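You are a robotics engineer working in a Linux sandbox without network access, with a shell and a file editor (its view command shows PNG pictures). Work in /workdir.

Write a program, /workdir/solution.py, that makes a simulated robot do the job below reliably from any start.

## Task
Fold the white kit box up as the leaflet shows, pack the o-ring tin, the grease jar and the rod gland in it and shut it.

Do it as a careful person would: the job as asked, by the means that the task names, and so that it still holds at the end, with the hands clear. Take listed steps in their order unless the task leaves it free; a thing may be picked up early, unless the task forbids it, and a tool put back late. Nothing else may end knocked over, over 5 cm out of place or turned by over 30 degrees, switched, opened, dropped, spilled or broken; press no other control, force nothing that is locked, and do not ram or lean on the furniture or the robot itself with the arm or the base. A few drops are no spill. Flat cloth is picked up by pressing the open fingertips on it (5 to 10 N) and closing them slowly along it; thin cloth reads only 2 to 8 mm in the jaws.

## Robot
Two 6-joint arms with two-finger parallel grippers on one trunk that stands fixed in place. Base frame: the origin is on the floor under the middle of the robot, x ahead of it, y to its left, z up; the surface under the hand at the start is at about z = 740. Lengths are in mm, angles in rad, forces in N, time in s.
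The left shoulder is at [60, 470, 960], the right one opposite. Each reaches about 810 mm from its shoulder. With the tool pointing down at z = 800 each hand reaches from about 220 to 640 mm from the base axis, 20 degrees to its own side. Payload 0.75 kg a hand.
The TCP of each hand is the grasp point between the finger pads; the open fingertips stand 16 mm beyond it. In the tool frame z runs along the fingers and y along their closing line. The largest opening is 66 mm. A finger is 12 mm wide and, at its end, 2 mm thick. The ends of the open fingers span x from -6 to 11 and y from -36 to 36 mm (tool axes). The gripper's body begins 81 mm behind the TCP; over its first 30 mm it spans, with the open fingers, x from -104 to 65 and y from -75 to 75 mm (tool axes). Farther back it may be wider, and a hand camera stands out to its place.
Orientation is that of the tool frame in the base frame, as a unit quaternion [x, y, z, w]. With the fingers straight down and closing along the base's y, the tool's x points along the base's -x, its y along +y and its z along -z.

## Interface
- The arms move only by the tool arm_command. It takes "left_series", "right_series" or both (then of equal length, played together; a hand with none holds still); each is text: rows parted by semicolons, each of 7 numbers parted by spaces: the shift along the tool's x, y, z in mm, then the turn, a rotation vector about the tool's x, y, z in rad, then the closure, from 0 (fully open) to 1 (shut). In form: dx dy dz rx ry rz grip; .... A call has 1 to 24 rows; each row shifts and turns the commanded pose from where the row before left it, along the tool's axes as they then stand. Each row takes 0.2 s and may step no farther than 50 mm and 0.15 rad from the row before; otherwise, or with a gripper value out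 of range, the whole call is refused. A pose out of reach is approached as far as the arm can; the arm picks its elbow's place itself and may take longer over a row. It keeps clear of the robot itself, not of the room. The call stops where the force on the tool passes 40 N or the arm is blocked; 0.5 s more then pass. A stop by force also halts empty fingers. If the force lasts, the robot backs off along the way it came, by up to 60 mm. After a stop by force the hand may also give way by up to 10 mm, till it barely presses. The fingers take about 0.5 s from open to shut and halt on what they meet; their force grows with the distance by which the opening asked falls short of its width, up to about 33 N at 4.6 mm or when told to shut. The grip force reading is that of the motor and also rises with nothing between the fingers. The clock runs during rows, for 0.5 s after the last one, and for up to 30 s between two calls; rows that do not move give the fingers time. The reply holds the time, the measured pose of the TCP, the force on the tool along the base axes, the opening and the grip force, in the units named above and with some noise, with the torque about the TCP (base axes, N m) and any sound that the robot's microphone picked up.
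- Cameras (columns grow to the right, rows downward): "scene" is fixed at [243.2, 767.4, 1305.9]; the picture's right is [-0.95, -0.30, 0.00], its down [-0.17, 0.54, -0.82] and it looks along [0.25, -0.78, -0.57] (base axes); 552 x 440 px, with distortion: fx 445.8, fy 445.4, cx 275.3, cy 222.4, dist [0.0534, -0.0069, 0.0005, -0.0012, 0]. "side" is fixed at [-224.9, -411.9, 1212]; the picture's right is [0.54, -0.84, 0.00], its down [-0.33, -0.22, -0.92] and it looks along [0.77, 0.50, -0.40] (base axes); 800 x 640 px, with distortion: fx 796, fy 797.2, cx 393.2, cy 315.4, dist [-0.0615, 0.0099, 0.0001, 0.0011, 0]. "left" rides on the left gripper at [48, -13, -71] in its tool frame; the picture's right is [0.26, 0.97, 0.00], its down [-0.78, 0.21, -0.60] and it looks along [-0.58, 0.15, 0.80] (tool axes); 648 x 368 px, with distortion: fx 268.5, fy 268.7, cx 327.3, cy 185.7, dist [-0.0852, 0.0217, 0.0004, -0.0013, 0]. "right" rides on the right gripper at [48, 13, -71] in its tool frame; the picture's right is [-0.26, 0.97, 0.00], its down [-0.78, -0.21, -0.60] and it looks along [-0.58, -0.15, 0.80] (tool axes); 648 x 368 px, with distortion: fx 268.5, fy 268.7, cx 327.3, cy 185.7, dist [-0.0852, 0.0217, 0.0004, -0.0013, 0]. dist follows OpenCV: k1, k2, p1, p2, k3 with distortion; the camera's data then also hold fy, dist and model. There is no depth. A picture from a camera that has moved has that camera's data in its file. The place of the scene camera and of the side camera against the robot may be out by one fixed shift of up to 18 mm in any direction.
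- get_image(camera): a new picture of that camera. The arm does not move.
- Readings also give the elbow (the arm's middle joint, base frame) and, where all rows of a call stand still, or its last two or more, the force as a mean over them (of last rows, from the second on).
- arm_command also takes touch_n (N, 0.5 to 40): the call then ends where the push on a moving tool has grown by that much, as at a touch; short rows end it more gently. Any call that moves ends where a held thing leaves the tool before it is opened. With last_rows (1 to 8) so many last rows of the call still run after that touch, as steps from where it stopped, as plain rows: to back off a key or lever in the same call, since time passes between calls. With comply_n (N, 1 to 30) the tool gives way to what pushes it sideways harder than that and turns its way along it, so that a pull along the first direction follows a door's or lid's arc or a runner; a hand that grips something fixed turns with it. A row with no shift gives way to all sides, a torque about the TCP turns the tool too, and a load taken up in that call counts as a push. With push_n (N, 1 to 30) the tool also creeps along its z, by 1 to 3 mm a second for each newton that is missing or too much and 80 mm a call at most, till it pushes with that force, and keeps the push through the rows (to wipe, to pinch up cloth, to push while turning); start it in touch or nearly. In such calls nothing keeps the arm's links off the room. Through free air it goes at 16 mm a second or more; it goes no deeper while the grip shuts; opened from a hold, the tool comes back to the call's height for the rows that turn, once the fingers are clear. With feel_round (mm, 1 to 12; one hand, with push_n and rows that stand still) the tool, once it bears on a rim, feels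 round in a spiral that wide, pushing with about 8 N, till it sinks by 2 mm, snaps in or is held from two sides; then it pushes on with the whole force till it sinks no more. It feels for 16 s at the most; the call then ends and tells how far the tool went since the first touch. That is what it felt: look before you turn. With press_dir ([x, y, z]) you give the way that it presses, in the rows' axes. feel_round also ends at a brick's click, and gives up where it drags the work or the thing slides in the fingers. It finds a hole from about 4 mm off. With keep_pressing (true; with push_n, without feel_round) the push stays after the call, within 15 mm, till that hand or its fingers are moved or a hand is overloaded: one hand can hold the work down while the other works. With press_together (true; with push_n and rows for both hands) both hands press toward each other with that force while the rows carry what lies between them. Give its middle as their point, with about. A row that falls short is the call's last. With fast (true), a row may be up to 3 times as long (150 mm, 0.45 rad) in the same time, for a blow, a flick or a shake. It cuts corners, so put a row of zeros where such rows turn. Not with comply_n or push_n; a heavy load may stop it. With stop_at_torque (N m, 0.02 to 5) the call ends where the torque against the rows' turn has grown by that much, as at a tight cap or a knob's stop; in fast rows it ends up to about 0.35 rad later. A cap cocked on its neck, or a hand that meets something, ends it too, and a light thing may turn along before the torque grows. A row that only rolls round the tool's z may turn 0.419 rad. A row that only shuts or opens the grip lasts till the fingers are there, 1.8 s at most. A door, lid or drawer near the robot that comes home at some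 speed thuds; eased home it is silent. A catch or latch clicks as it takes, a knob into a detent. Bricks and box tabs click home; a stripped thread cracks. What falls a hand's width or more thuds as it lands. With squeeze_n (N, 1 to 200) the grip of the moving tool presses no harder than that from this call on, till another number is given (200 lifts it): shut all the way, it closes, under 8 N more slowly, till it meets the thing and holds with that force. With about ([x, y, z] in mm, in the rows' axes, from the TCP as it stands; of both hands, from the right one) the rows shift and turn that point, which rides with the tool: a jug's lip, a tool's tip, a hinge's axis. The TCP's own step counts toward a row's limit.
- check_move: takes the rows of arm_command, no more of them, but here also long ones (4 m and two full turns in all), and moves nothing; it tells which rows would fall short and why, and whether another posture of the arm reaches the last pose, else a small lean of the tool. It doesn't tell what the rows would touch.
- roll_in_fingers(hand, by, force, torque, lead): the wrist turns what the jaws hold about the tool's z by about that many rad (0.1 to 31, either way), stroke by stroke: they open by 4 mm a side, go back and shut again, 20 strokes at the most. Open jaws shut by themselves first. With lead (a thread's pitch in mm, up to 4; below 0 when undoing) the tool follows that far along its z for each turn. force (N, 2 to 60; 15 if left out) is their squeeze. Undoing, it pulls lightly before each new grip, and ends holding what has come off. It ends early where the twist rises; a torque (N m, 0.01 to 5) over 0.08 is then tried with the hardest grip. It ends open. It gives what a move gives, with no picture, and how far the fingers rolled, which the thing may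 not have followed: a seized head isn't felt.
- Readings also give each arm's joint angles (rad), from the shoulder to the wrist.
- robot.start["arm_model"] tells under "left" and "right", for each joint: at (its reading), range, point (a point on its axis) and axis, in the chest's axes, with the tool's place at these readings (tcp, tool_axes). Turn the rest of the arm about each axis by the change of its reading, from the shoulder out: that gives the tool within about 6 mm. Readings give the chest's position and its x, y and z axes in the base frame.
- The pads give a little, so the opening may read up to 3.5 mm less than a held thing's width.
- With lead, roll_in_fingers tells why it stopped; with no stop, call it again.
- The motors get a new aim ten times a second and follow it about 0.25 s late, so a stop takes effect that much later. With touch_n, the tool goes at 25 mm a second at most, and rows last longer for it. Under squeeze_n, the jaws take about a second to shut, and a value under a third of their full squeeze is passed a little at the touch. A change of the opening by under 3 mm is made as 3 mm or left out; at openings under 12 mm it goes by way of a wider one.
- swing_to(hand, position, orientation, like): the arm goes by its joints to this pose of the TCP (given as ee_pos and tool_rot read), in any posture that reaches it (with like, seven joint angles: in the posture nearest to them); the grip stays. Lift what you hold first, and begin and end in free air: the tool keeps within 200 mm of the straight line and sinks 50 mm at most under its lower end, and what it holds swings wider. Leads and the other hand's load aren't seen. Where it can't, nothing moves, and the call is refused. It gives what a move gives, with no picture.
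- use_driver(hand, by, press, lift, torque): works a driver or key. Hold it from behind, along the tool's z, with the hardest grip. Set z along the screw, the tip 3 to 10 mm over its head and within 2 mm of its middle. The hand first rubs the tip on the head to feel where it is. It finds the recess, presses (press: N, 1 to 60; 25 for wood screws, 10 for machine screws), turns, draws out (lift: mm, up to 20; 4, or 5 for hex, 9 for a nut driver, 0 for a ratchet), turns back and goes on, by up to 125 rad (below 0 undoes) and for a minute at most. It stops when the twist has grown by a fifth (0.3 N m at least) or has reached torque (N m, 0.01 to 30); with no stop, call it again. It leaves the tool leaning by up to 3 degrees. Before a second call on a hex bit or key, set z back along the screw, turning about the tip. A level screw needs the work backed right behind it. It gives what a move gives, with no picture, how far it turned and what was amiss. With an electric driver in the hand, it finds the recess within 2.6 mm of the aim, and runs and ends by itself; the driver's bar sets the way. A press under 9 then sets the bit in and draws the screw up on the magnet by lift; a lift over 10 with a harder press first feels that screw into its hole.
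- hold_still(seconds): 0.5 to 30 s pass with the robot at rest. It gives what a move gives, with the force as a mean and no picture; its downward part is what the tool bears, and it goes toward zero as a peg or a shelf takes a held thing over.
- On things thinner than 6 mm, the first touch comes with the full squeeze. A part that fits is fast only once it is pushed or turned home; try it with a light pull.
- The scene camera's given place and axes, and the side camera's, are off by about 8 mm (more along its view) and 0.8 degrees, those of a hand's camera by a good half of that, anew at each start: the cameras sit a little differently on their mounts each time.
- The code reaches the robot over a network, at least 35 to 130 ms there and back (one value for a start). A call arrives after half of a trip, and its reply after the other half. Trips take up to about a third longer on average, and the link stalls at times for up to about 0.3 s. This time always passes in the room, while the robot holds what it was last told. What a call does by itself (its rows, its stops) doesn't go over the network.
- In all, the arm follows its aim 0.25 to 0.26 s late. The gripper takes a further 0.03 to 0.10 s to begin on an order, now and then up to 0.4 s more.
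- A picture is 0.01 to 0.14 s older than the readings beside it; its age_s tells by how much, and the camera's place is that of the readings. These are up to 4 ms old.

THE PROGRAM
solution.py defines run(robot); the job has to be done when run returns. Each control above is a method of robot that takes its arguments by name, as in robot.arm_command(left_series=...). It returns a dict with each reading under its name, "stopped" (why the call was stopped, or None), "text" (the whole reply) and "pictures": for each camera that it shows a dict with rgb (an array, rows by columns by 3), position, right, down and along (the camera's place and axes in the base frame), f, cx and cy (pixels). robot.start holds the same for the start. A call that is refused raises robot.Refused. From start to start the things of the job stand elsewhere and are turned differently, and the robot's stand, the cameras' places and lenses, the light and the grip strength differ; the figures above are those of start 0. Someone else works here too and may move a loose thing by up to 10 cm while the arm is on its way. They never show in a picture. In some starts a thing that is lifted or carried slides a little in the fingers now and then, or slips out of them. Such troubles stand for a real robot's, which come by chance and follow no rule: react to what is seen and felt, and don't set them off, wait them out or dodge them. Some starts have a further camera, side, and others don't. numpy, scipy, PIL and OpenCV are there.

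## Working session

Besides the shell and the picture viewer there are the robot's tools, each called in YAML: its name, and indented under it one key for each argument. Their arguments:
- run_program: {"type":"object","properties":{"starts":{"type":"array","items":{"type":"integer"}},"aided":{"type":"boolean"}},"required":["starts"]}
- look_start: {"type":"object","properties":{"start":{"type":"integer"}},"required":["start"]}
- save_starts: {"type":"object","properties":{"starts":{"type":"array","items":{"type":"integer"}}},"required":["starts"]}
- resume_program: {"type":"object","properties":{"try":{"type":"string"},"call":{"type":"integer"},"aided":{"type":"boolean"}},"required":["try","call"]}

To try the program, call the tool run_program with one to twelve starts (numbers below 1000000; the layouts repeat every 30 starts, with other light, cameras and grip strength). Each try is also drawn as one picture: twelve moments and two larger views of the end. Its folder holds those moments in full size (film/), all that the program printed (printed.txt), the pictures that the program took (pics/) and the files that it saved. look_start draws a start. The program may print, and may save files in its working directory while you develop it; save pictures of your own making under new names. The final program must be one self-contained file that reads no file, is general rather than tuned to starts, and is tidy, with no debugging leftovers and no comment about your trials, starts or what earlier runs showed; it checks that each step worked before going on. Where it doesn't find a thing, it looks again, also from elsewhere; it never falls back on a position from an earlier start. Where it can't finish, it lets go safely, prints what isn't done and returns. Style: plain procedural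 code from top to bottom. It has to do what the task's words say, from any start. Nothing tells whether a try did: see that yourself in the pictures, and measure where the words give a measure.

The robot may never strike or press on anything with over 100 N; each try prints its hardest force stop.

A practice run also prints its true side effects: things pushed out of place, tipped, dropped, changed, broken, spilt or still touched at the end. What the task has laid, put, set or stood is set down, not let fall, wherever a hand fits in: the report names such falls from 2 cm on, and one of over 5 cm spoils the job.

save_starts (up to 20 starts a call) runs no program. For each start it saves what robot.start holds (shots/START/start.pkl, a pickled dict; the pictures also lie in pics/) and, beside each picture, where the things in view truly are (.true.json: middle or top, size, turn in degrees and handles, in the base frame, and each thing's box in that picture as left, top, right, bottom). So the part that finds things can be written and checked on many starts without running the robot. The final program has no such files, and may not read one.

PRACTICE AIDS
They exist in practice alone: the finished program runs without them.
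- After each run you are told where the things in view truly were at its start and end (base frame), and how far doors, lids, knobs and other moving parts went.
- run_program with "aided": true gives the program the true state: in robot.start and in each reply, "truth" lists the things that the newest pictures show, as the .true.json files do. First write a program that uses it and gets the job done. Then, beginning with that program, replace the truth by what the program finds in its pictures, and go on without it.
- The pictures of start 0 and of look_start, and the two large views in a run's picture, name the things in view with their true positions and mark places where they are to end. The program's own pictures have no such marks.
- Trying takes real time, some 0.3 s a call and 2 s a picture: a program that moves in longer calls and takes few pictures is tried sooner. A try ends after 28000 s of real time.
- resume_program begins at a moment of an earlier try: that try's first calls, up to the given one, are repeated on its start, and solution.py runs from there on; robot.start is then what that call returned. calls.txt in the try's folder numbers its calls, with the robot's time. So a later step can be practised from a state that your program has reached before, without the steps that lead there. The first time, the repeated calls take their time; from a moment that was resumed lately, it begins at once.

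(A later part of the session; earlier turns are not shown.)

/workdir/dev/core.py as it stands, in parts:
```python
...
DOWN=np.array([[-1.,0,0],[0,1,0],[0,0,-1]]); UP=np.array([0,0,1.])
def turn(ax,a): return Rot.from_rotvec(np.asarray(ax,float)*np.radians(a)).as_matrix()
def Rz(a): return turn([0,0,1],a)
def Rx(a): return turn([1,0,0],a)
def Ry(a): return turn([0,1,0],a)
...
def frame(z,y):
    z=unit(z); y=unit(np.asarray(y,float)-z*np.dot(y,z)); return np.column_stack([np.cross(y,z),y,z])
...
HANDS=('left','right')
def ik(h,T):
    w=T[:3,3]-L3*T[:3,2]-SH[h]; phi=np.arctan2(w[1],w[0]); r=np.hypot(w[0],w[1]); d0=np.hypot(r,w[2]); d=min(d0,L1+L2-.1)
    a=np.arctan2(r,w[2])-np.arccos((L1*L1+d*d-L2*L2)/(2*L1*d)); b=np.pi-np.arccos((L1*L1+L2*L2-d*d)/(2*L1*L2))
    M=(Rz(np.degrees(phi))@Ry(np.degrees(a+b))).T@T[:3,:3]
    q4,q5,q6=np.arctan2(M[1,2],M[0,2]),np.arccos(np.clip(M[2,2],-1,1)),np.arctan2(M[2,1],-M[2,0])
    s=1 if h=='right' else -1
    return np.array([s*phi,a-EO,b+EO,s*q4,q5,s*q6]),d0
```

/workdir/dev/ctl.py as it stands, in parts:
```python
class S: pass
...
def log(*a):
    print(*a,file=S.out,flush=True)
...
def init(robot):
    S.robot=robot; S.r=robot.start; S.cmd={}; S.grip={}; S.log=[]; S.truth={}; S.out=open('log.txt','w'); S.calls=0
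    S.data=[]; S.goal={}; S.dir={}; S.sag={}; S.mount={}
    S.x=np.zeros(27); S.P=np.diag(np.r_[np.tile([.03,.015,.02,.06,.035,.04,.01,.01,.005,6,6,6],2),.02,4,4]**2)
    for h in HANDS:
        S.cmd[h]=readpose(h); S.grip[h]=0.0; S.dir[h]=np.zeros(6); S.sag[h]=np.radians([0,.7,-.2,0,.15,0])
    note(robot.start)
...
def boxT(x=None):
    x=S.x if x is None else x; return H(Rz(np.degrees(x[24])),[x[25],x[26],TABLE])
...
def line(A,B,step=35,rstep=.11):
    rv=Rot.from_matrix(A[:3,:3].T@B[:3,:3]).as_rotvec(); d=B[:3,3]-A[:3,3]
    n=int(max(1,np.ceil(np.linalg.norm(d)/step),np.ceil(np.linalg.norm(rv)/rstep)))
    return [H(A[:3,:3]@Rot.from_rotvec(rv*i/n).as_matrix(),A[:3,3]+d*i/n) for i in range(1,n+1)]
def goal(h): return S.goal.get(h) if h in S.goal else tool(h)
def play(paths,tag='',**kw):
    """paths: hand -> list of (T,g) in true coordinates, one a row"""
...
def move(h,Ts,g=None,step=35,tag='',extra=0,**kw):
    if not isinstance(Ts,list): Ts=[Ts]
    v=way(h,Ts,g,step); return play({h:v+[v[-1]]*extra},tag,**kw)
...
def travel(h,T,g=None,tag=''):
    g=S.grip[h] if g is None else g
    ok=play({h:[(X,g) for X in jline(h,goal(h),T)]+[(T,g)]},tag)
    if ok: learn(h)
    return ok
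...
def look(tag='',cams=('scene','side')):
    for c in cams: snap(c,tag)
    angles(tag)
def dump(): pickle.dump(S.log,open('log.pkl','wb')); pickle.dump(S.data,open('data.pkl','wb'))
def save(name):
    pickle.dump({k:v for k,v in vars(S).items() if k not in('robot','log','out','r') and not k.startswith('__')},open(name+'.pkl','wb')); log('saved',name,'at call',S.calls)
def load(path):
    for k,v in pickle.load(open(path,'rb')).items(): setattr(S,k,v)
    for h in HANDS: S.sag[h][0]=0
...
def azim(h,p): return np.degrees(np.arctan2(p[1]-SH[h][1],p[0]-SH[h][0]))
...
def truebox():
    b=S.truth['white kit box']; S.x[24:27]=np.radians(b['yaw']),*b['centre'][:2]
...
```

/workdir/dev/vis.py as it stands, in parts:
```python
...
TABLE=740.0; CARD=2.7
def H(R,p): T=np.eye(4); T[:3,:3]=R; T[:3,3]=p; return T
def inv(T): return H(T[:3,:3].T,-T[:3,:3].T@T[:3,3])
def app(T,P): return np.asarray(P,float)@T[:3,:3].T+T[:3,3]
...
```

View /workdir/v/a.png

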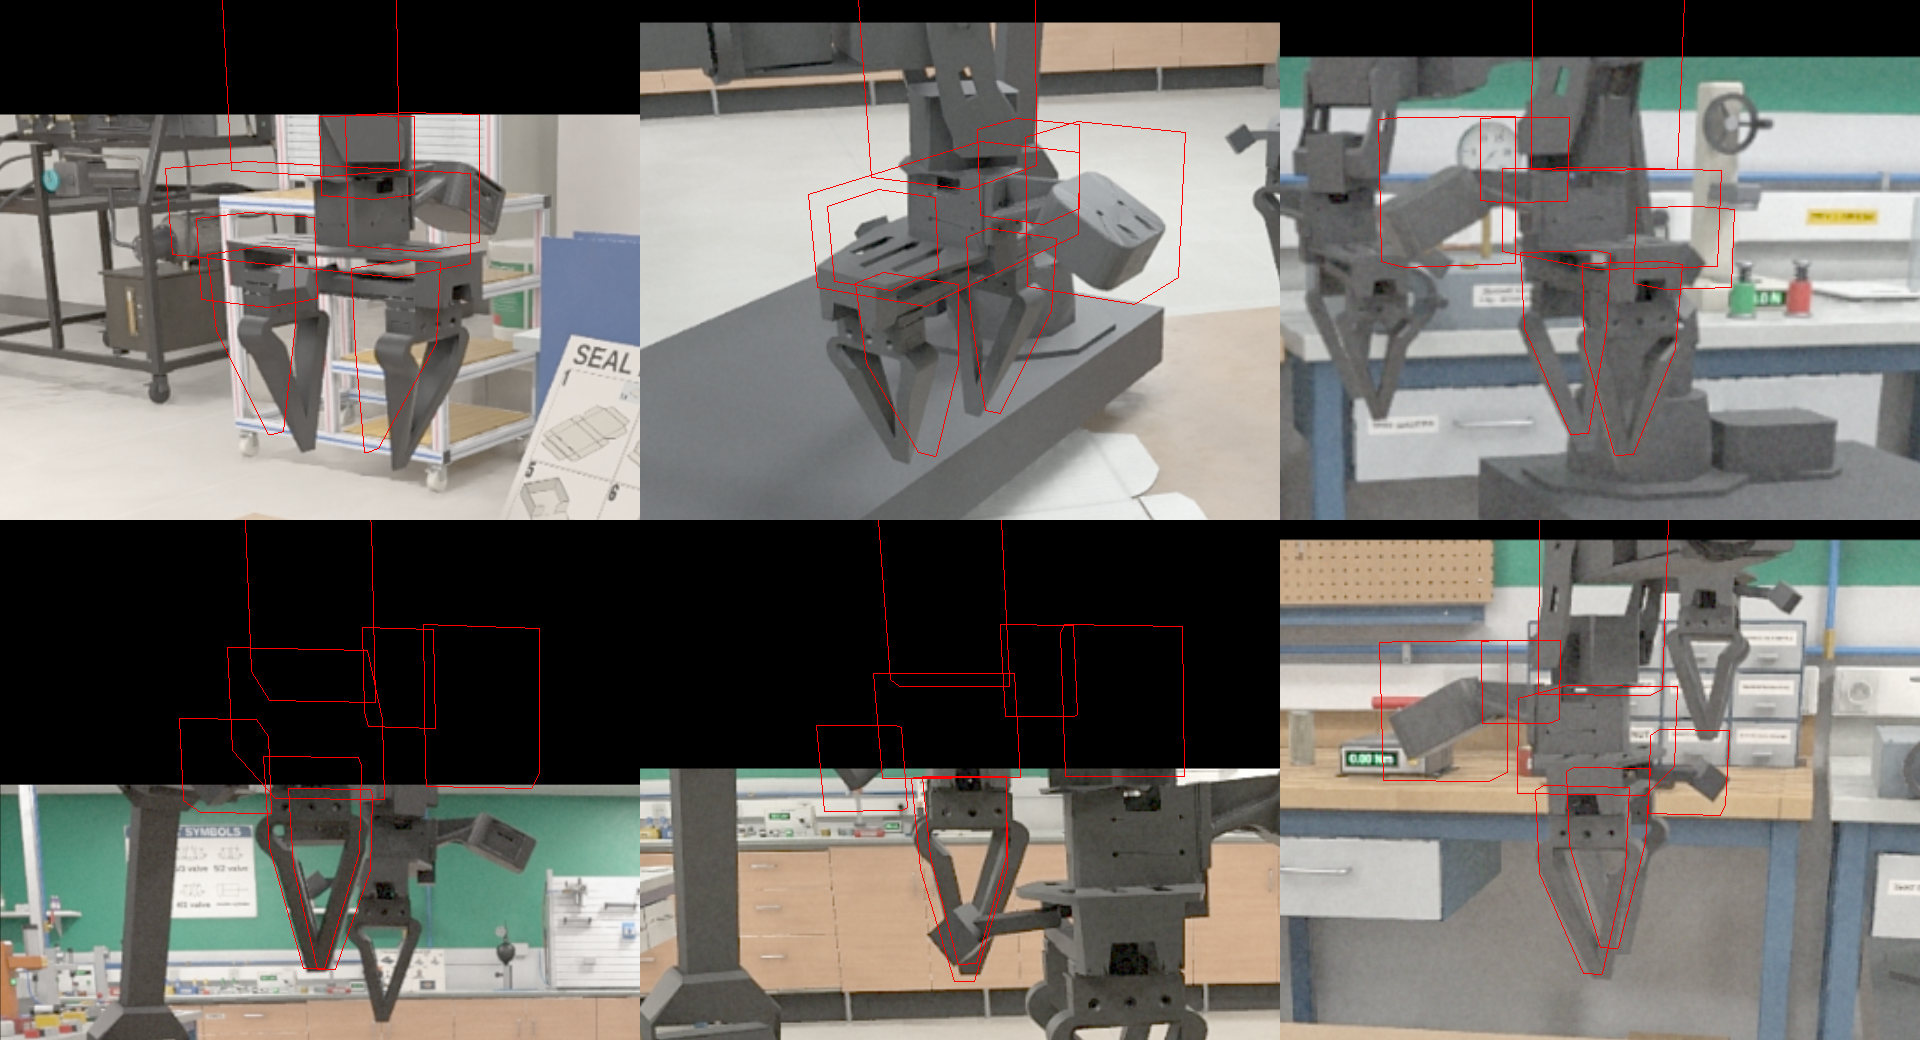

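```bash
cd /workdir && cat > dev/model.py <<'E'
def mirror(P,sx=1,sy=1): return np.array(P,float)*[sx,sy]
def sym(P): return np.r_[mirror(P),mirror(P,-1)[::-1]]
# name: parent, point on the crease, outward direction, outline
PANELS={'base':(None,(0,0),(1,0),sym([(96.5,-86.6),(96.5,86.6)]))}
for s,n in((1,'right'),(-1,'left')):
    PANELS[n+' side']=('base',(96.5*s,0),(s,0),mirror([(96.5,-83.3),(149.5,-83.3),(149.5,83.3),(96.5,83.3)],s))
    for e,m in((-1,' front ear'),(1,' back ear')):
        PANELS[n+m]=(n+' side',(123*s,83.3*e),(0,e),mirror([(99.3,83.3),(147.5,83.3),(147.5,123),(138,143),(99.3,143)],s,e))
PANELS['front wall']=('base',(0,-86.6),(0,-1),sym([(97.8,-86.6),(97.8,-139.5)]))
PANELS['wall top']=('front wall',(0,-139.5),(0,-1),sym([(94.1,-139.5),(94.1,-146.4)]))
PANELS['inner wall']=('wall top',(0,-146.4),(0,-1),sym([(94.1,-146.4),(91.4,-198.4),(71,-198.4),(68,-201.4),(38,-201.4),(35,-198.4)]))
PANELS['back wall']=('base',(0,86.6),(0,1),sym([(96.5,86.6),(96.5,139.4)]))
PANELS['lid']=('back wall',(0,139.4),(0,1),sym([(91.5,139.4),(91.5,301)]))
for s,n in((1,'right'),(-1,'left')):
    PANELS[n+' lid wing']=('lid',(91.5*s,220),(s,0),mirror([(91.5,143),(104.7,150.2),(115.6,159.9),(123.6,171),(130.9,184.5),(136,195.7),(135.3,276.7),(91.5,293.9)],s))
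PANELS['lid flap']=('lid',(0,301),(0,1),sym([(85.6,301),(74.7,344.8)]))
def panel_frames(ang):
    out={}
    for n,(par,p,d,_) in PANELS.items():
        if par is None: out[n]=np.eye(4); continue
        R=turn(np.cross([*d,0],UP),ang.get(n,0)); p=np.array([*p,CARD/2]); out[n]=out[par]@H(R,p-R@p)
    return out
E
cat > dev/hull.py <<'E'
from scipy.spatial import cKDTree, ConvexHull
BODY=[((-32,32),(-75,75),(-92,-81)),((-108,-55),(-25,25),(-138,-92)),((-60,-25),(-18,18),(-135,-110)),((28,65),(-22,22),(-92,-66)),((-28,28),(-32,32),(-225,-92))]
def corners(b): return np.array([[x,y,z] for x in b[0] for y in b[1] for z in b[2]],float)
def fingerhull(op,s): return np.array([(x,s*(op/2+yy),z) for x,yy,z in[(-2.1,0,16),(7.7,0,16),(7.7,2,16),(-2.1,2,16),(-27,6,-50),(23,6,-50),(23,28,-50),(-27,28,-50),(-22,5,-81),(20,5,-81),(20,28,-81),(-22,28,-81)]])
def surf(V,st=7):
    out=[]
    for t in ConvexHull(V).simplices:
        a,b,c=V[t]; n=int(max(np.linalg.norm(a-b),np.linalg.norm(a-c),np.linalg.norm(c-b))/st)+1
        out+=[a+(b-a)*i/n+(c-a)*j/n for i in range(n+1) for j in range(n+1-i)]
    P=np.array(out); return P[np.unique(np.round(P/4),axis=0,return_index=True)[1]]
BP=np.vstack([surf(corners(b)) for b in BODY]); FP={s:surf(fingerhull(0,s),4) for s in(1,-1)}
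def handpts(T,g,fingers=True): return app(T,np.vstack([BP]+[(FP[s]+[0,s*33*(1-g),0])[FP[s][:,2]<(99 if fingers else -45)] for s in(1,-1)]))
def boxpts(B,ang,skip=()):
    F=panel_frames(ang); out=[]
    for n,(_,_,_,P) in PANELS.items():
        if n in skip: continue
        G=np.stack(np.meshgrid(np.arange(P[:,0].min(),P[:,0].max()+.1,3),np.arange(P[:,1].min(),P[:,1].max()+.1,3)),-1).reshape(-1,2)
        G=G[[cv2.pointPolygonTest(P.astype(np.float32),tuple(map(float,g)),False)>=0 for g in G]]
        out.append(app(B@F[n],np.c_[G,np.full(len(G),1.35)]))
    return np.vstack(out)
def plate(P): return np.linalg.norm(np.maximum(np.c_[P[:,0]-180,np.maximum(P[:,2]-833,783-P[:,2])],0),axis=1).min()
def leaflet(P): return ((600+(P[:,2]-740)*0.6-P[:,0])*0.86).min()
def audit(name,B,h,path,other=None,ang=None,skip=()):
    Q=[];D=[];pl=lf=tb=oh=bx=999
    K=cKDTree(handpts(B@other[0],other[1])) if other else None; KB=cKDTree(boxpts(B,ang,skip)) if ang is not None else None
    for T,g,*F in path:
        q,d=ik(h,B@T); Q.append(q*57.3);D.append(d); P=handpts(B@T,g); Pb=handpts(B@T,g,False)
        pl=min(pl,plate(P)); lf=min(lf,leaflet(P)); tb=min(tb,Pb[:,2].min()-740)
        if K: oh=min(oh,K.query(P)[0].min())
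        if KB: bx=min(bx,KB.query(P)[0].min())
    Q=np.array(Q)
    print('%-18s %s d %3d q2 %3d q5 %3d..%3d q4 %4d q6 %4d..%4d | plate %3d leaf %3d table %3d hand %3d box %3d'%(name,h[0],max(D),Q[:,1].max(),Q[:,4].min(),Q[:,4].max(),abs(Q[:,3]).max(),Q[:,5].min(),Q[:,5].max(),pl,lf,tb,oh,bx))
E
cat > dev/ops.py <<'E'
def tip_pose(R,p,side=0,op=0):
    """tool pose with the lowest corner of a fingertip at height p[2], its inner edge over p[:2]"""
    c=np.array([[x,y,0] for x in(-4.9,4.9) for y in((-2.1,2.1) if side==0 else (0,2.1*side))])@R.T
    return H(R,np.asarray(p,float)-[0,0,c[:,2].min()]-R@[2.8,side*op/2,16.07])
def seg(keys,step=6):
    """keys: (T,g,F) -> rows"""
    out=[keys[0]]
    for (A,ga,Fa),(B,gb,Fb) in zip(keys,keys[1:]):
        L=line(A,B,step,.08); n=len(L)
        out+=[(T,ga+(gb-ga)*(i+1)/n,np.array(Fa)+(np.array(Fb)-Fa)*(i+1)/n) for i,T in enumerate(L)]
    return out
Z3=np.zeros(3)
class Flap:
    def __init__(s,hinge,out,ahead,tilt):
        s.o=np.array([*hinge,0.]); s.n=np.array([*out,0.]); s.a=np.array([*ahead,0.]); s.tilt=tilt
    def ori(s,lean):
        R=turn(np.cross(UP,s.n),lean)@turn(np.cross(s.a,UP),s.tilt); return R@frame(-UP,np.cross(UP,s.a))
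    def tip(s,r,z,lean):
        return tip_pose(s.ori(lean),s.o+s.n*r+UP*z,np.sign(np.cross(UP,s.a)@s.n),66)
    def polar(s,r,t,lean,along=0,across=0,z0=0):
        t=np.radians(t); u=s.n*np.cos(t)+UP*np.sin(t); v=-s.n*np.sin(t)+UP*np.cos(t)
        return s.tip(r*np.cos(t),z0+r*np.sin(t),lean),0.,-along*u+across*v
    def pick(s,w,top=40,push=6,lift=2):
        P=seg([(s.tip(w+8,12,5),0.,Z3),(s.tip(w+8,0,5),0.,Z3)],4)+[(s.tip(w+x,0,5),0.,-2*UP) for x in(8,5,2,0)]
        P+=[s.polar(w,0,5,f*push) for f in(.5,1,1)]+[s.polar(w,t,5,push,lift) for t in np.linspace(0,top,9)[1:]]
        return P+seg([P[-1],(s.tip(w+14,w*np.sin(np.radians(top)),5),0.,Z3),(s.tip(w+14,12,12),0.,Z3)],10)[1:]
    def fold(s,w,end,force):
        r=w*.72; k=[(s.tip(w+14,12,12),0.,Z3),(s.tip(w+10,2,12),0.,Z3),(s.tip(w-2,2,12),0.,Z3),(s.tip(w*.75,w*.28,12),0.,-3*s.n),(s.tip(w*.4,w*.5,12),0.,-3*s.n)]
        k+=[s.polar(r,t,12+max(0,t-90)*.2,0,force*t/end,2.7) for t in np.linspace(90,end,4)]
        return seg(k)
    def leave(s,w,last):
        return seg([last,(s.tip(0,w*.8,15),0.,Z3),(s.tip(22,w*.8,10),0.,Z3),(s.tip(22,w+25,5),0.,Z3)],12)
def hold_pose(h,B,p,tilt,az=None,roll=0):
    if az is None: az=azim(h,app(B,[*p,0]))-np.degrees(np.arctan2(B[1,0],B[0,0]))
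    return tip_pose(ori(az,tilt,roll),[*p,CARD])
def ear_path(s,e,tilt,end=135):
    """s: side, e: end; the inner finger sweeps the ear round its crease, then both pinch it to the side"""
    a=np.array([0,-e,0.]); R=turn(np.cross(a,UP),tilt)@frame(-UP,np.cross(UP,a)); side=-s*np.sign(np.cross(UP,a)[0])
    x0=96.5+6; z=28
    def at(u,v,op,z=z): return tip_pose(R,[s*(x0-u),e*(83.3+v),z],side,op),1-op/66,Z3
    k=[at(-32,40,66,75),at(-32,40,66),at(0,38,66),at(25,27,66),at(38,5,66),at(40,-15,66),at(38,-30,50),at(30,-34,33)]
    return seg(k,8)
E
cat > dev/aud.py <<'E'
import sys
for f in('core','vis','ctl','model','hull','ops'): exec(open(f'dev/{f}.py').read())
cx,cy,yaw=map(float,sys.argv[1:4]); B=H(Rz(yaw),[cx,cy,740])
def flapop(name,h,f,w,hp,ht,end=138,ang={},**k):
    o='left' if h=='right' else 'right'; Th=hold_pose(o,B,hp,ht,**k); P=f.fold(w,end,5)
    audit(name,B,h,f.pick(w)+P+f.leave(w,P[-1]),(Th,1)); audit('  hold',B,o,[(Th,1)],None,ang,('base','lid'))
flapop('far side','left',Flap((96.5,55),(1,0),(0,-1),42),53,(-40,40),35)
flapop('near side','right',Flap((-96.5,-40),(-1,0),(0,1),0),53,(40,-25),35,ang={'right side':80})
flapop('near side','left',Flap((-96.5,0),(-1,0),(0,-1),10),53,(40,-10),35,ang={'right side':80})
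A={'right side':80,'left side':80}
for s in(1,-1):
  for e in(1,-1):
    h,o=('left','right') if e>0 else('right','left'); Th=hold_pose(o,B,(-s*25,-e*25),30)
    n=('right' if s>0 else 'left')
    audit('ear %d %d'%(s,e),B,h,ear_path(s,e,32 if s>0 else 10),(Th,1),A,(n+' back ear',n+' front ear',n+' side')); audit('  hold',B,o,[(Th,1)],None,A|{k:80 for k in PANELS if 'ear' in k},('base',))
E
python3 dev/aud.py 400 20 0; python3 dev/aud.py 400 20 12
```

```text
far side           l d 565 q2  62 q5  51.. 63 q4   55 q6  -92.. -81 | plate 208 leaf  15 table  23 hand  36 box 999
  hold             r d 488 q2  47 q5  14.. 14 q4    0 q6    0..   0 | plate  72 leaf 208 table  37 hand 999 box  35
near side          r d 516 q2  44 q5  49.. 64 q4   24 q6  -25.. -10 | plate   0 leaf 205 table  58 hand   0 box 999
  hold             l d 488 q2  47 q5  14.. 14 q4    0 q6    0..   0 | plate 147 leaf 139 table  37 hand 999 box  41
near side          l d 483 q2  39 q5  33.. 50 q4   23 q6  -30.. -13 | plate   0 leaf 205 table  54 hand   0 box 999
  hold             r d 492 q2  47 q5  14.. 14 q4    0 q6    0..   0 | plate 147 leaf 139 table  37 hand 999 box  35
ear 1 1            l d 552 q2  54 q5  45.. 60 q4   40 q6  -88.. -80 | plate 234 leaf  12 table  67 hand  54 box  26
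  hold             r d 456 q2  41 q5  15.. 15 q4    0 q6    0..   0 | plate  88 leaf 195 table  45 hand 999 box   0
ear 1 -1           r d 569 q2  59 q5  46.. 62 q4   37 q6  -82.. -73 | plate 234 leaf  12 table  67 hand  54 box  26
  hold             l d 424 q2  37 q5  10.. 10 q4    0 q6    0..   0 | plate  87 leaf 195 table  45 hand 999 box   0
ear -1 1           l d 444 q2  33 q5  28.. 41 q4   11 q6  -45.. -36 | plate   0 leaf 239 table  86 hand  25 box  26
  hold             r d 486 q2  45 q5  19.. 19 q4    0 q6    0..   0 | plate 137 leaf 152 table  45 hand 999 box   1
ear -1 -1          r d 477 q2  38 q5  32.. 45 q4    9 q6  -40.. -32 | plate   0 leaf 239 table  86 hand  22 box  26
  hold             l d 455 q2  41 q5  14.. 14 q4    0 q6    0..   0 | plate 136 leaf 152 table  45 hand 999 box   1
far side           l d 512 q2  52 q5  38.. 48 q4   64 q6  -96.. -85 | plate 180 leaf  44 table  23 hand  39 box 999
  hold             r d 477 q2  45 q5  12.. 12 q4    0 q6    0..   0 | plate  65 leaf 215 table  37 hand 999 box  35
near side          r d 502 q2  41 q5  42.. 61 q4   23 q6  -39.. -24 | plate   3 leaf 197 table  58 hand   0 box 999
  hold             l d 483 q2  46 q5  13.. 13 q4    0 q6    0..   0 | plate 151 leaf 136 table  37 hand 999 box  38
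near side          l d 500 q2  43 q5  41.. 52 q4   26 q6  -14..   1 | plate   0 leaf 205 table  54 hand   0 box 999
  hold             r d 499 q2  48 q5  15.. 15 q4    0 q6    0..   0 | plate 149 leaf 138 table  37 hand 999 box  35
ear 1 1            l d 492 q2  43 q5  33.. 46 q4   46 q6  -86.. -74 | plate 206 leaf  39 table  67 hand  56 box  26
  hold             r d 456 q2  41 q5  15.. 15 q4    0 q6    0..   0 | plate  93 leaf 190 table  45 hand 999 box   0
ear 1 -1           r d 627 q2  78 q5  61.. 83 q4   34 q6  -84.. -74 | plate 251 leaf -17 table  67 hand  56 box  26
  hold             l d 426 q2  37 q5  10.. 10 q4    0 q6    0..   0 | plate  83 leaf 199 table  45 hand 999 box   0
ear -1 1           l d 452 q2  34 q5  29.. 41 q4    6 q6  -24.. -13 | plate   0 leaf 249 table  86 hand  13 box  26
  hold             r d 493 q2  46 q5  21.. 21 q4    0 q6    0..   0 | plate 141 leaf 148 table  45 hand 999 box   1
ear -1 -1          r d 474 q2  38 q5  33.. 47 q4   13 q6  -59.. -53 | plate  20 leaf 223 table  86 hand  34 box  26
  hold             l d 448 q2  40 q5  13.. 13 q4    0 q6    0..   0 | plate 130 leaf 157 table  45 hand 999 box   8
```

```bash
cd /workdir && cat >> dev/ops.py <<'E'
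def hold2(h,p,tilt,away):
    """closing axis along y, leaning back along y, housing toward x*away"""
    a=np.array([0,1. if h=='right' else -1.,0])
    return tip_pose(turn(np.cross(a,UP),tilt)@frame(-UP,[0,away,0]),[*p,CARD])
E
cat > dev/aud.py <<'E'
import sys
for f in('core','vis','ctl','model','hull','ops'): exec(open(f'dev/{f}.py').read())
N=H(np.eye(3),[360,20,740]); F=H(np.eye(3),[435,20,740])
def flapop(name,B,h,f,w,Th,end=138,ang={},skip=('base',)):
    o='left' if h=='right' else 'right'; P=f.fold(w,end,5)
    audit(name,B,h,f.pick(w)+P+f.leave(w,P[-1]),(Th,1)); audit('  hold',B,o,[(Th,1)],None,ang,skip)
flapop('far side',N,'left',Flap((96.5,40),(1,0),(0,-1),38),53,hold2('right',(-35,0),20,-1))
flapop('far side',N,'left',Flap((96.5,40),(1,0),(0,-1),38),53,hold_pose('right',N,(-40,20),25))
flapop('near side',F,'right',Flap((-96.5,-20),(-1,0),(0,1),20),53,hold2('left',(35,10),20,1),ang={'right side':80})
flapop('near side',F,'left',Flap((-96.5,10),(-1,0),(0,-1),20),53,hold2('right',(35,-20),30,1),ang={'right side':80})
A={'right side':80,'left side':80}
for s in(1,-1):
  for e in(1,-1):
    h,o=('left','right') if e>0 else('right','left'); Th=hold2(o,(-s*10,-e*25),20,-s); B=N if s>0 else F
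    n=('right' if s>0 else 'left')
    audit('ear %d %d'%(s,e),B,h,ear_path(s,e,30 if s>0 else 15),(Th,1),A,(n+' back ear',n+' front ear',n+' side')); audit('  hold',B,o,[(Th,1)],None,A|{k:80 for k in PANELS if 'ear' in k},('base',))
E
python3 dev/aud.py
```

```text
far side           l d 544 q2  56 q5  46.. 57 q4   53 q6  -89.. -79 | plate 172 leaf  51 table  30 hand  20 box 999
  hold             r d 492 q2  45 q5  36.. 36 q4   17 q6 -135..-135 | plate  34 leaf 220 table  53 hand 999 box  53
far side           l d 544 q2  56 q5  46.. 57 q4   53 q6  -89.. -79 | plate 172 leaf  51 table  30 hand  11 box 999
  hold             r d 484 q2  44 q5  25.. 25 q4    0 q6    0..   0 | plate  40 leaf 242 table  52 hand 999 box  43
near side          r d 486 q2  41 q5  22.. 41 q4   13 q6  -41.. -26 | plate  31 leaf 174 table  49 hand  11 box 999
  hold             l d 551 q2  56 q5  51.. 51 q4   18 q6   31..  31 | plate 227 leaf  66 table  53 hand 999 box  39
near side          l d 462 q2  37 q5  19.. 39 q4   15 q6  -47.. -28 | plate  31 leaf 174 table  49 hand  15 box 999
  hold             r d 549 q2  57 q5  45.. 45 q4   31 q6   21..  21 | plate 227 leaf  60 table  44 hand 999 box  33
ear 1 1            l d 519 q2  47 q5  40.. 54 q4   40 q6  -88.. -79 | plate 194 leaf  47 table  70 hand  54 box  26
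  hold             r d 485 q2  44 q5  36.. 36 q4   19 q6 -140..-140 | plate  59 leaf 199 table  53 hand 999 box  21
ear 1 -1           r d 537 q2  51 q5  41.. 55 q4   37 q6  -82.. -72 | plate 194 leaf  47 table  70 hand  54 box  26
  hold             l d 453 q2  39 q5  32.. 32 q4   23 q6 -147..-147 | plate  59 leaf 199 table  53 hand 999 box  21
ear -1 1           l d 450 q2  34 q5  26.. 39 q4   20 q6  -57.. -49 | plate  25 leaf 209 table  84 hand  30 box  26
  hold             r d 550 q2  55 q5  50.. 50 q4   18 q6   35..  35 | plate 202 leaf  87 table  53 hand 999 box  21
ear -1 -1          r d 481 q2  39 q5  29.. 43 q4   17 q6  -51.. -43 | plate  25 leaf 209 table  84 hand  30 box  26
  hold             l d 523 q2  50 q5  46.. 46 q4   20 q6   29..  29 | plate 202 leaf  87 table  53 hand 999 box  21
```

```bash
cd /workdir && cat > dev/opt.py <<'E'
import sys
for f in('core','vis','ctl','model','hull','ops'): exec(open(f'dev/{f}.py').read())
def best_hold(name,B,h,path,ang,xs,ys,skip=('base',),dmax=535,n=2500):
    o='left' if h=='right' else 'right'
    K=cKDTree(np.vstack([handpts(B@T,g)[::3] for T,g,*F in path[::3]+path[-1:]])); KB=cKDTree(boxpts(B,ang,skip))
    rng=np.random.default_rng(0); lo=np.array([xs[0],ys[0],-45,-45,-180]); hi=np.array([xs[1],ys[1],45,45,180])
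    def f(v):
        T=B@tip_pose(Ry(v[2])@Rx(v[3])@Rz(v[4])@DOWN,[v[0],v[1],CARD]); q,d=ik(o,T)
        if d>dmax or abs(q[5])>2.75 or abs(q[3])>1.6 or q[4]<.2: return -99,None
        P=handpts(T,1)[::3]; c=[K.query(P,distance_upper_bound=100)[0].min(),plate(P),leaflet(P),KB.query(P,distance_upper_bound=60)[0].min()+15,handpts(T,1,False)[::3,2].min()-740+15]
        return min(c)-.02*np.hypot(v[2],v[3]),(np.round(c),round(d),np.round(q*57.3))
    b=(-100,None,None)
    for i in range(n):
        v=rng.uniform(lo,hi) if i<n//2 else np.clip(b[1]+rng.normal(size=5)*(hi-lo)*.04,lo,hi); s,info=f(v)
        if s>b[0]: b=(s,v,info)
    print(name,np.round(b[1]),b[2])
if __name__=='__main__':
    N=H(np.eye(3),[360,20,740]); F=H(np.eye(3),[435,20,740])
    def flapop(name,B,h,f,w,xs,ys,ang={}):
        P=f.fold(w,138,5); P=f.pick(w)+P+f.leave(w,P[-1]); audit(name,B,h,P); best_hold(name,B,h,P,ang,xs,ys)
    flapop('far',N,'left',Flap((96.5,40),(1,0),(0,-1),38),53,(-35,-34),(10,11))
    flapop('near r',F,'right',Flap((-96.5,-20),(-1,0),(0,1),20),53,(35,36),(10,11),{'right side':80})
    flapop('near r',F,'right',Flap((-96.5,20),(-1,0),(0,1),35),53,(35,36),(50,51),{'right side':80})
    flapop('near l',F,'left',Flap((-96.5,-20),(-1,0),(0,-1),35),53,(35,36),(-51,-50),{'right side':80})
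E
time python3 dev/opt.py
```

```text
far                l d 544 q2  56 q5  46.. 57 q4   53 q6  -89.. -79 | plate 172 leaf  51 table  30 hand 999 box 999
far [-34.  10. -11.  34.  17.] (array([ 52.,  63., 221.,  53.,  54.]), 447, array([59., 42., 96., 50., 12., -9.]))
near r             r d 486 q2  41 q5  22.. 41 q4   13 q6  -41.. -26 | plate  31 leaf 174 table  49 hand 999 box 999
near r [ 36.  11. -10. -36. 115.] (array([ 38., 195., 101.,  38.,  39.]), 492, array([ 39.,  49.,  83.,  53.,  28., 108.]))
near r             r d 477 q2  43 q5   9.. 28 q4   52 q6  -79.. -63 | plate  31 leaf 174 table  35 hand 999 box 999
near r [ 35.  51.   5. -21.  96.] (array([ 38., 219.,  84.,  38.,  65.]), 533, array([ 37.,  52.,  68.,  25.,  53., 120.]))
near l             l d 445 q2  38 q5   8.. 26 q4   81 q6 -113.. -72 | plate  31 leaf 174 table  35 hand 999 box 999
near l [ 35. -50.  -2.  30.  74.] (array([ 39., 207.,  93.,  39.,  59.]), 526, array([ 40.,  52.,  71.,  34.,  41., -57.]))
real	0m49.199s
user	0m49.295s
sys	0m0.052s
```

```bash
cd /workdir && cat > b.sh <<'E'
#!/bin/bash
cd /workdir; cat dev/core.py dev/vis.py dev/ctl.py dev/model.py dev/ops.py dev/do.py "$@" > solution.py; python3 -m py_compile solution.py
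E
cat > dev/do.py <<'E'
def world(P): B=boxT(); return [(B@T,g,B[:3,:3]@F) for T,g,F in P]
def lifted(T,dz): return H(np.eye(3),[0,0,dz])@T
def other(h): return 'left' if h=='right' else 'right'
def ready(h): return H(ori(-40 if h=='left' else 40,10),[340,290 if h=='left' else -260,940])
def approach(h,T,g,dz=None):
    z=max(T[2,3]+20,TABLE+120); travel(h,lifted(T,z-T[2,3]),g); move(h,T,step=20)
def retreat(h):
    T=goal(h); move(h,lifted(T,max(15,TABLE+120-T[2,3])),step=20); travel(h,ready(h))
def press(h,Tb,f=20):
    T=boxT()@Tb; approach(h,lifted(T,10),1.)
    play({h:[(lifted(T,z),1.,Z3) for z in(6,3,0)]+[(T,1.,-f*k*UP) for k in(.2,.5,1)]},'press')
def hold3(p,ry,rx,rz): return tip_pose(Ry(ry)@Rx(rx)@Rz(rz)@DOWN,[*p,CARD])
def see(tag=''): look(tag,('scene','side')); truebox()
def place(x,y,yaw,pr,pl):
    a=S.x[24:27].copy(); b=np.array([np.radians(yaw),x,y]); n=int(max(np.linalg.norm(b[1:]-a[1:])/10,abs(b[0]-a[0])*25))+2
    Bs=[H(Rz(np.degrees(v[0])),[*v[1:],TABLE]) for v in np.linspace(a,b,n)]; P={}
    for h,p in(('right',pr),('left',pl)):
        for tilt in range(0,55,5):
            Ts=[tip_pose(ori(azim(h,app(B,[*p,0])),tilt),app(B,[*p,CARD])) for B in Bs]
            if max(ik(h,T)[1] for T in Ts)<520: break
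        press(h,inv(Bs[0])@Ts[0],8); P[h]=[(T,1.,-8*UP) for T in Ts]
    play(P,'drag')
    for h in HANDS: retreat(h)
    see('placed')
def crease(h,f,w,Th,end=138,force=5,**k):
    press(other(h),Th); P=world(f.pick(w,**k)); approach(h,P[0][0],0.); play({h:P},'pick'); see('picked')
    P=f.fold(w,end,force); play({h:world(P)},'fold'); S.robot.hold_still(seconds=5); S.calls+=1; look('held',('side',h))
    play({h:world(f.leave(w,P[-1]))}); retreat(h); retreat(other(h)); see('creased')
def ear(s,e):
    h='left' if e>0 else 'right'; press(other(h),hold2(other(h),(-s*10,-e*25),20,-s),15)
    P=world(ear_path(s,e,30 if s>0 else 15)); approach(h,P[0][0],0.); k=len(P)*2//3
    play({h:P[:k]},'sweep'); look('swept',('side',h)); play({h:P[k:]},'pinch'); S.robot.hold_still(seconds=4); S.calls+=1; look('held',('side',h))
    play({h:[(P[-1][0],0.)]*3}); retreat(h); retreat(other(h)); see('ear')
E
cat > dev/e9.py <<'E'
def run(robot):
    init(robot)
    try:
        load('/workdir/runs/008_start26/cal.pkl'); see()
        place(360,45,0,(0,-115),(0,150))
        crease('left',Flap((96.5,40),(1,0),(0,-1),38),53,hold3((-35,10),-11,34,17))
        place(435,45,0,(0,-115),(0,150))
        crease('right',Flap((-96.5,-20),(-1,0),(0,1),20),53,hold3((35,10),-10,-36,115)); save('sides')
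        ear(-1,-1); ear(-1,1); save('near')
    finally: dump()
E
./b.sh dev/e9.py; cat > lg.sh <<'E'
#!/bin/bash
d=$(ls -d /workdir/runs/*_start* | tail -1); echo $d; grep -v '^#[0-9]*  [lr] ' $d/log.txt | sed 's/ dq \[[^]]*\]//' | cut -c1-${1:-230}
E
chmod +x lg.sh
```

```text
(no output)
```

resume_program:
  try: "008_start26"
  call: 33
  aided: true

```text
start 26: the program ran to its end; ended at 272 s after 104 calls; force stops 0; side effects: none; picture: runs/013_start26/film.png
truly, at the start (base frame, mm): white kit box middle [388.0, 42.0, 741.0], turned -6.0 degrees; o-ring tin middle [306.0, -241.0, 751.0], turned -98.0 degrees; white kit box inside top [388.0, 44.0, 743.0], turned -6.0 degrees; grease jar middle [536.0, -163.0, 752.0], turned 99.0 degrees; rod gland middle [406.0, -210.0, 751.0], turned -26.0 degrees; white kit box left side middle [265.0, 54.0, 741.0], turned to 0.0 degrees (shut 90.0, open 0.0); white kit box back wall middle [399.0, 155.0, 741.0], turned to -0.0 degrees (shut 90.0, open 0.0); white kit box front wall middle [377.0, -70.0, 741.0], turned to -0.0 degrees (shut 90.0, open 0.0); white kit box left back ear middle [276.0, 166.0, 741.0], turned to 0.0 degrees (shut 90.0, open 0.0); white kit box left front ear middle [255.0, -58.0, 741.0], turned to -0.0 degrees (shut 90.0, open 0.0); white kit box wall top middle [374.0, -100.0, 741.0], turned to -0.0 degrees (shut 90.0, open 0.0); white kit box right side middle [511.0, 30.0, 741.0], turned to 0.0 degrees (shut 90.0, open 0.0); white kit box inner wall middle [371.0, -129.0, 741.0], turned to -0.0 degrees (shut 90.0, open 0.0); white kit box right back ear middle [521.0, 142.0, 741.0], turned to 0.0 degrees (shut 90.0, open 0.0); white kit box right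 front ear middle [499.0, -82.0, 741.0], turned to -0.0 degrees (shut 90.0, open 0.0); white kit box lid middle [410.0, 263.0, 741.0], turned to 0.0 degrees (shut 90.0, open 0.0)
truly, at the end (base frame, mm): white kit box middle [424.0, 51.0, 741.0], turned -1.0 degrees; o-ring tin middle [306.0, -241.0, 751.0], turned -98.0 degrees; white kit box inside top [424.0, 53.0, 743.0], turned -1.0 degrees; grease jar middle [537.0, -163.0, 752.0], turned 98.0 degrees; rod gland middle [406.0, -210.0, 751.0], turned -26.0 degrees; white kit box left lid wing middle [314.0, 277.0, 742.0], turned to 0.3 degrees (shut 90.0, open 0.0); white kit box lid middle [426.0, 272.0, 741.0], turned to -0.0 degrees (shut 90.0, open 0.0); white kit box lid flap middle [427.0, 376.0, 741.0], turned to 0.0 degrees (shut 90.0, open 0.0); white kit box left back ear middle [302.0, 165.0, 742.0], turned to 0.1 degrees (shut 90.0, open 0.0); white kit box back wall middle [425.0, 164.0, 741.0], turned to -0.0 degrees (shut 90.0, open 0.0); white kit box inner wall middle [421.0, -121.0, 742.0], turned to -0.1 degrees (shut 90.0, open 0.0); white kit box wall top middle [422.0, -92.0, 742.0], turned to 0.4 degrees (shut 90.0, open 0.0); white kit box right lid wing middle [539.0, 275.0, 742.0], turned to 0.5 degrees (shut 90.0, open 0.0); white kit box left front ear middle [299.0, -60.0, 742.0], turned to 0.0 degrees (shut 90.0, open 0.0); white kit box right back ear middle [526.0, 162.0, 768.0], turned to -0.5 degrees (shut 90.0, open 0.0); white kit box front wall middle [422.0, -62.0, 742.0], turned to 0.0 degrees (shut 90.0, open 0.0)
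truly, parts that move: white kit box left side turns from 90 (shut) to 0 (open) degrees: 0 at the start, 0 to 0.1 on the way, 0.1 at the end; white kit box back wall turns from 90 (shut) to 0 (open) degrees: -0 at the start, -0.1 to 0.1 on the way, -0 at the end; white kit box front wall turns from 90 (shut) to 0 (open) degrees: -0 at the start, -0 to 0.6 on the way, 0 at the end; white kit box left back ear turns from 90 (shut) to 0 (open) degrees: 0 at the start, 0 to 0.1 on the way, 0.1 at the end; white kit box left front ear turns from 90 (shut) to 0 (open) degrees: -0 at the start, -0 to 0.1 on the way, 0 at the end; white kit box wall top turns from 90 (shut) to 0 (open) degrees: -0 at the start, -0 to 0.7 on the way, 0.4 at the end; white kit box right side turns from 90 (shut) to 0 (open) degrees: 0 at the start, 0 to 138.9 on the way, 80.5 at the end; white kit box inner wall turns from 90 (shut) to 0 (open) degrees: -0 at the start, -0.1 to -0 on the way, -0.1 at the end
```

```bash
cd /workdir && ./lg.sh
```

```text
/workdir/runs/013_start26
   [] #35 [388.0, 42.0, 741.0] -6.0 0 {}
#38 press r t=77.9 box [   2.1 -113.4   18.7] err [ 0.6 -0.7 -0. ] F [9.0, 10.0, 18.0] op 0.0 d 510
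#41 press l t=84.3 box [  1.6 146.4  17.9] err [-0.8 -2.1 -0.8] F [3.2, -2.8, 15.6] op 0.0 d 442
#42 drag r t=85.8 box [  -9.4 -113.8   19.1] err [ 5.3 -1.9  0.4] F [13.8, 15.2, 3.6] op 0.0 d 502
#42 drag l t=85.8 box [-39.4 148.7  17.3] err [ 2.2  1.1 -1.4] F [13.5, -8.2, -0.6] op 0.0 d 406
   [placed] #48 [369.0, 43.0, 742.0] -3.0 0 {}
#51 press r t=101.2 box [-34.3   2.5  19. ] err [ 0.7  0.8 -0.4] F [0.9, 3.7, 25.2] op 0.0 d 471
#54 pick l t=111.8 box [132.5  46.6  32.1] err [-1.7 -1.1 -4.2] F [-19.4, 8.6, 4.3] op 66.0 d 549
   [picked] #56 [368.0, 46.0, 741.0] -2.0 0 {'right side': 8.1}
#57 fold l t=117.5 box [44.7 48.7 55.6] err [ 1.9  1.  -1.7] F [-4.4, 7.1, 8.6] op 66.0 d 484
   [held] #60 [367.0, 47.0, 741.0] -1.0 0 {'right side': 138.9, 'right back ear': -8.7, 'right front ear': -8.7}
   [creased] #67 [367.0, 44.0, 742.0] -1.0 0 {'right side': 138.9}
#70 press r t=141.5 box [   1.2 -114.3   20. ] err [1.2 0.8 0.1] F [3.9, 2.5, 14.5] op 0.0 d 467
#73 press l t=147.2 box [  1.9 146.6  18.1] err [-0.2 -1.6 -0.7] F [6.0, -4.4, 15.7] op 0.0 d 414
#74 drag r t=149.5 box [  61.4 -111.    19.3] err [-8.6  1.8 -0.6] F [-18.9, -14.0, 18.5] op 0.0 d 513
#74 drag l t=149.5 box [ 60.5 149.2  17.7] err [-7.1 -1.3 -1.1] F [-17.6, 9.5, 18.1] op 0.0 d 464
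   [placed] #80 [428.0, 46.0, 742.0] -1.0 0 {'wall top': 0.7, 'right side': 138.9}
#83 press l t=167.9 box [31.3 19.4 16.2] err [-0.5 -2.1 -0.7] F [8.8, -7.5, 25.6] op 0.0 d 468
#86 pick r t=177.7 box [-131.9  -21.8   36.6] err [ 2.7  1.1 -0. ] F [3.0, 5.0, 6.0] op 66.0 d 468
   [picked] #88 [429.0, 45.0, 741.0] -1.0 0 {'wall top': 0.7, 'right side': 80.7}
#89 fold r t=183.3 box [-37.5 -29.   50.9] err [ 5.8 -6.1 -6.8] F [3.8, 4.0, 4.9] op 66.0 d 496
   [held] #92 [434.0, 49.0, 741.0] 0.0 0 {'front wall': 0.6, 'right side': 80.6}
   [creased] #99 [430.0, 51.0, 741.0] -1.0 0 {'right side': 80.6}
saved sides at call 99
#102 press l t=209.6 box [10.6 29.1 17.7] err [-2.2 -1.4 -0.8] F [13.7, -11.3, 22.3] op 0.0 d 497
#105 sweep r t=217.3 box [-102.3 -102.8   44.7] err [ 1.7 -2.1 -0.8] F [-10.0, -13.3, 2.1] op 66.0 d 454
   [swept] #107 [430.0, 51.0, 741.0] -1.0 0 {'right side': 80.6}
#108 pinch r t=220.0 box [-88.3 -52.   44.8] err [ 0.7 -1.2 -0.7] F [-10.6, -17.0, 3.4] op 33.3 d 504
   [held] #111 [430.0, 51.0, 741.0] 0.0 0 {'right side': 80.6}
   [ear] #118 [426.0, 55.0, 742.0] -1.0 0 {'right side': 80.6}
#121 press r t=244.4 box [ 13.6 -29.2  17.3] err [ 0.8  1.3 -1.2] F [19.8, 20.7, 22.2] op 0.0 d 569
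#124 sweep l t=252.0 box [-104.9  101.7   45.6] err [-0.9  0.9  0.1] F [-9.0, 8.8, 3.1] op 66.0 d 369
   [swept] #126 [426.0, 55.0, 741.0] -1.0 0 {'right side': 80.5}
#127 pinch l t=254.8 box [-90.2  52.   45.7] err [-1.2  1.2  0.2] F [-9.5, 10.8, 2.5] op 33.0 d 415
   [held] #130 [426.0, 55.0, 741.0] -1.0 0 {'right side': 80.5}
   [ear] #137 [424.0, 51.0, 741.0] -1.0 0 {'right side': 80.5}
saved near at call 137
```

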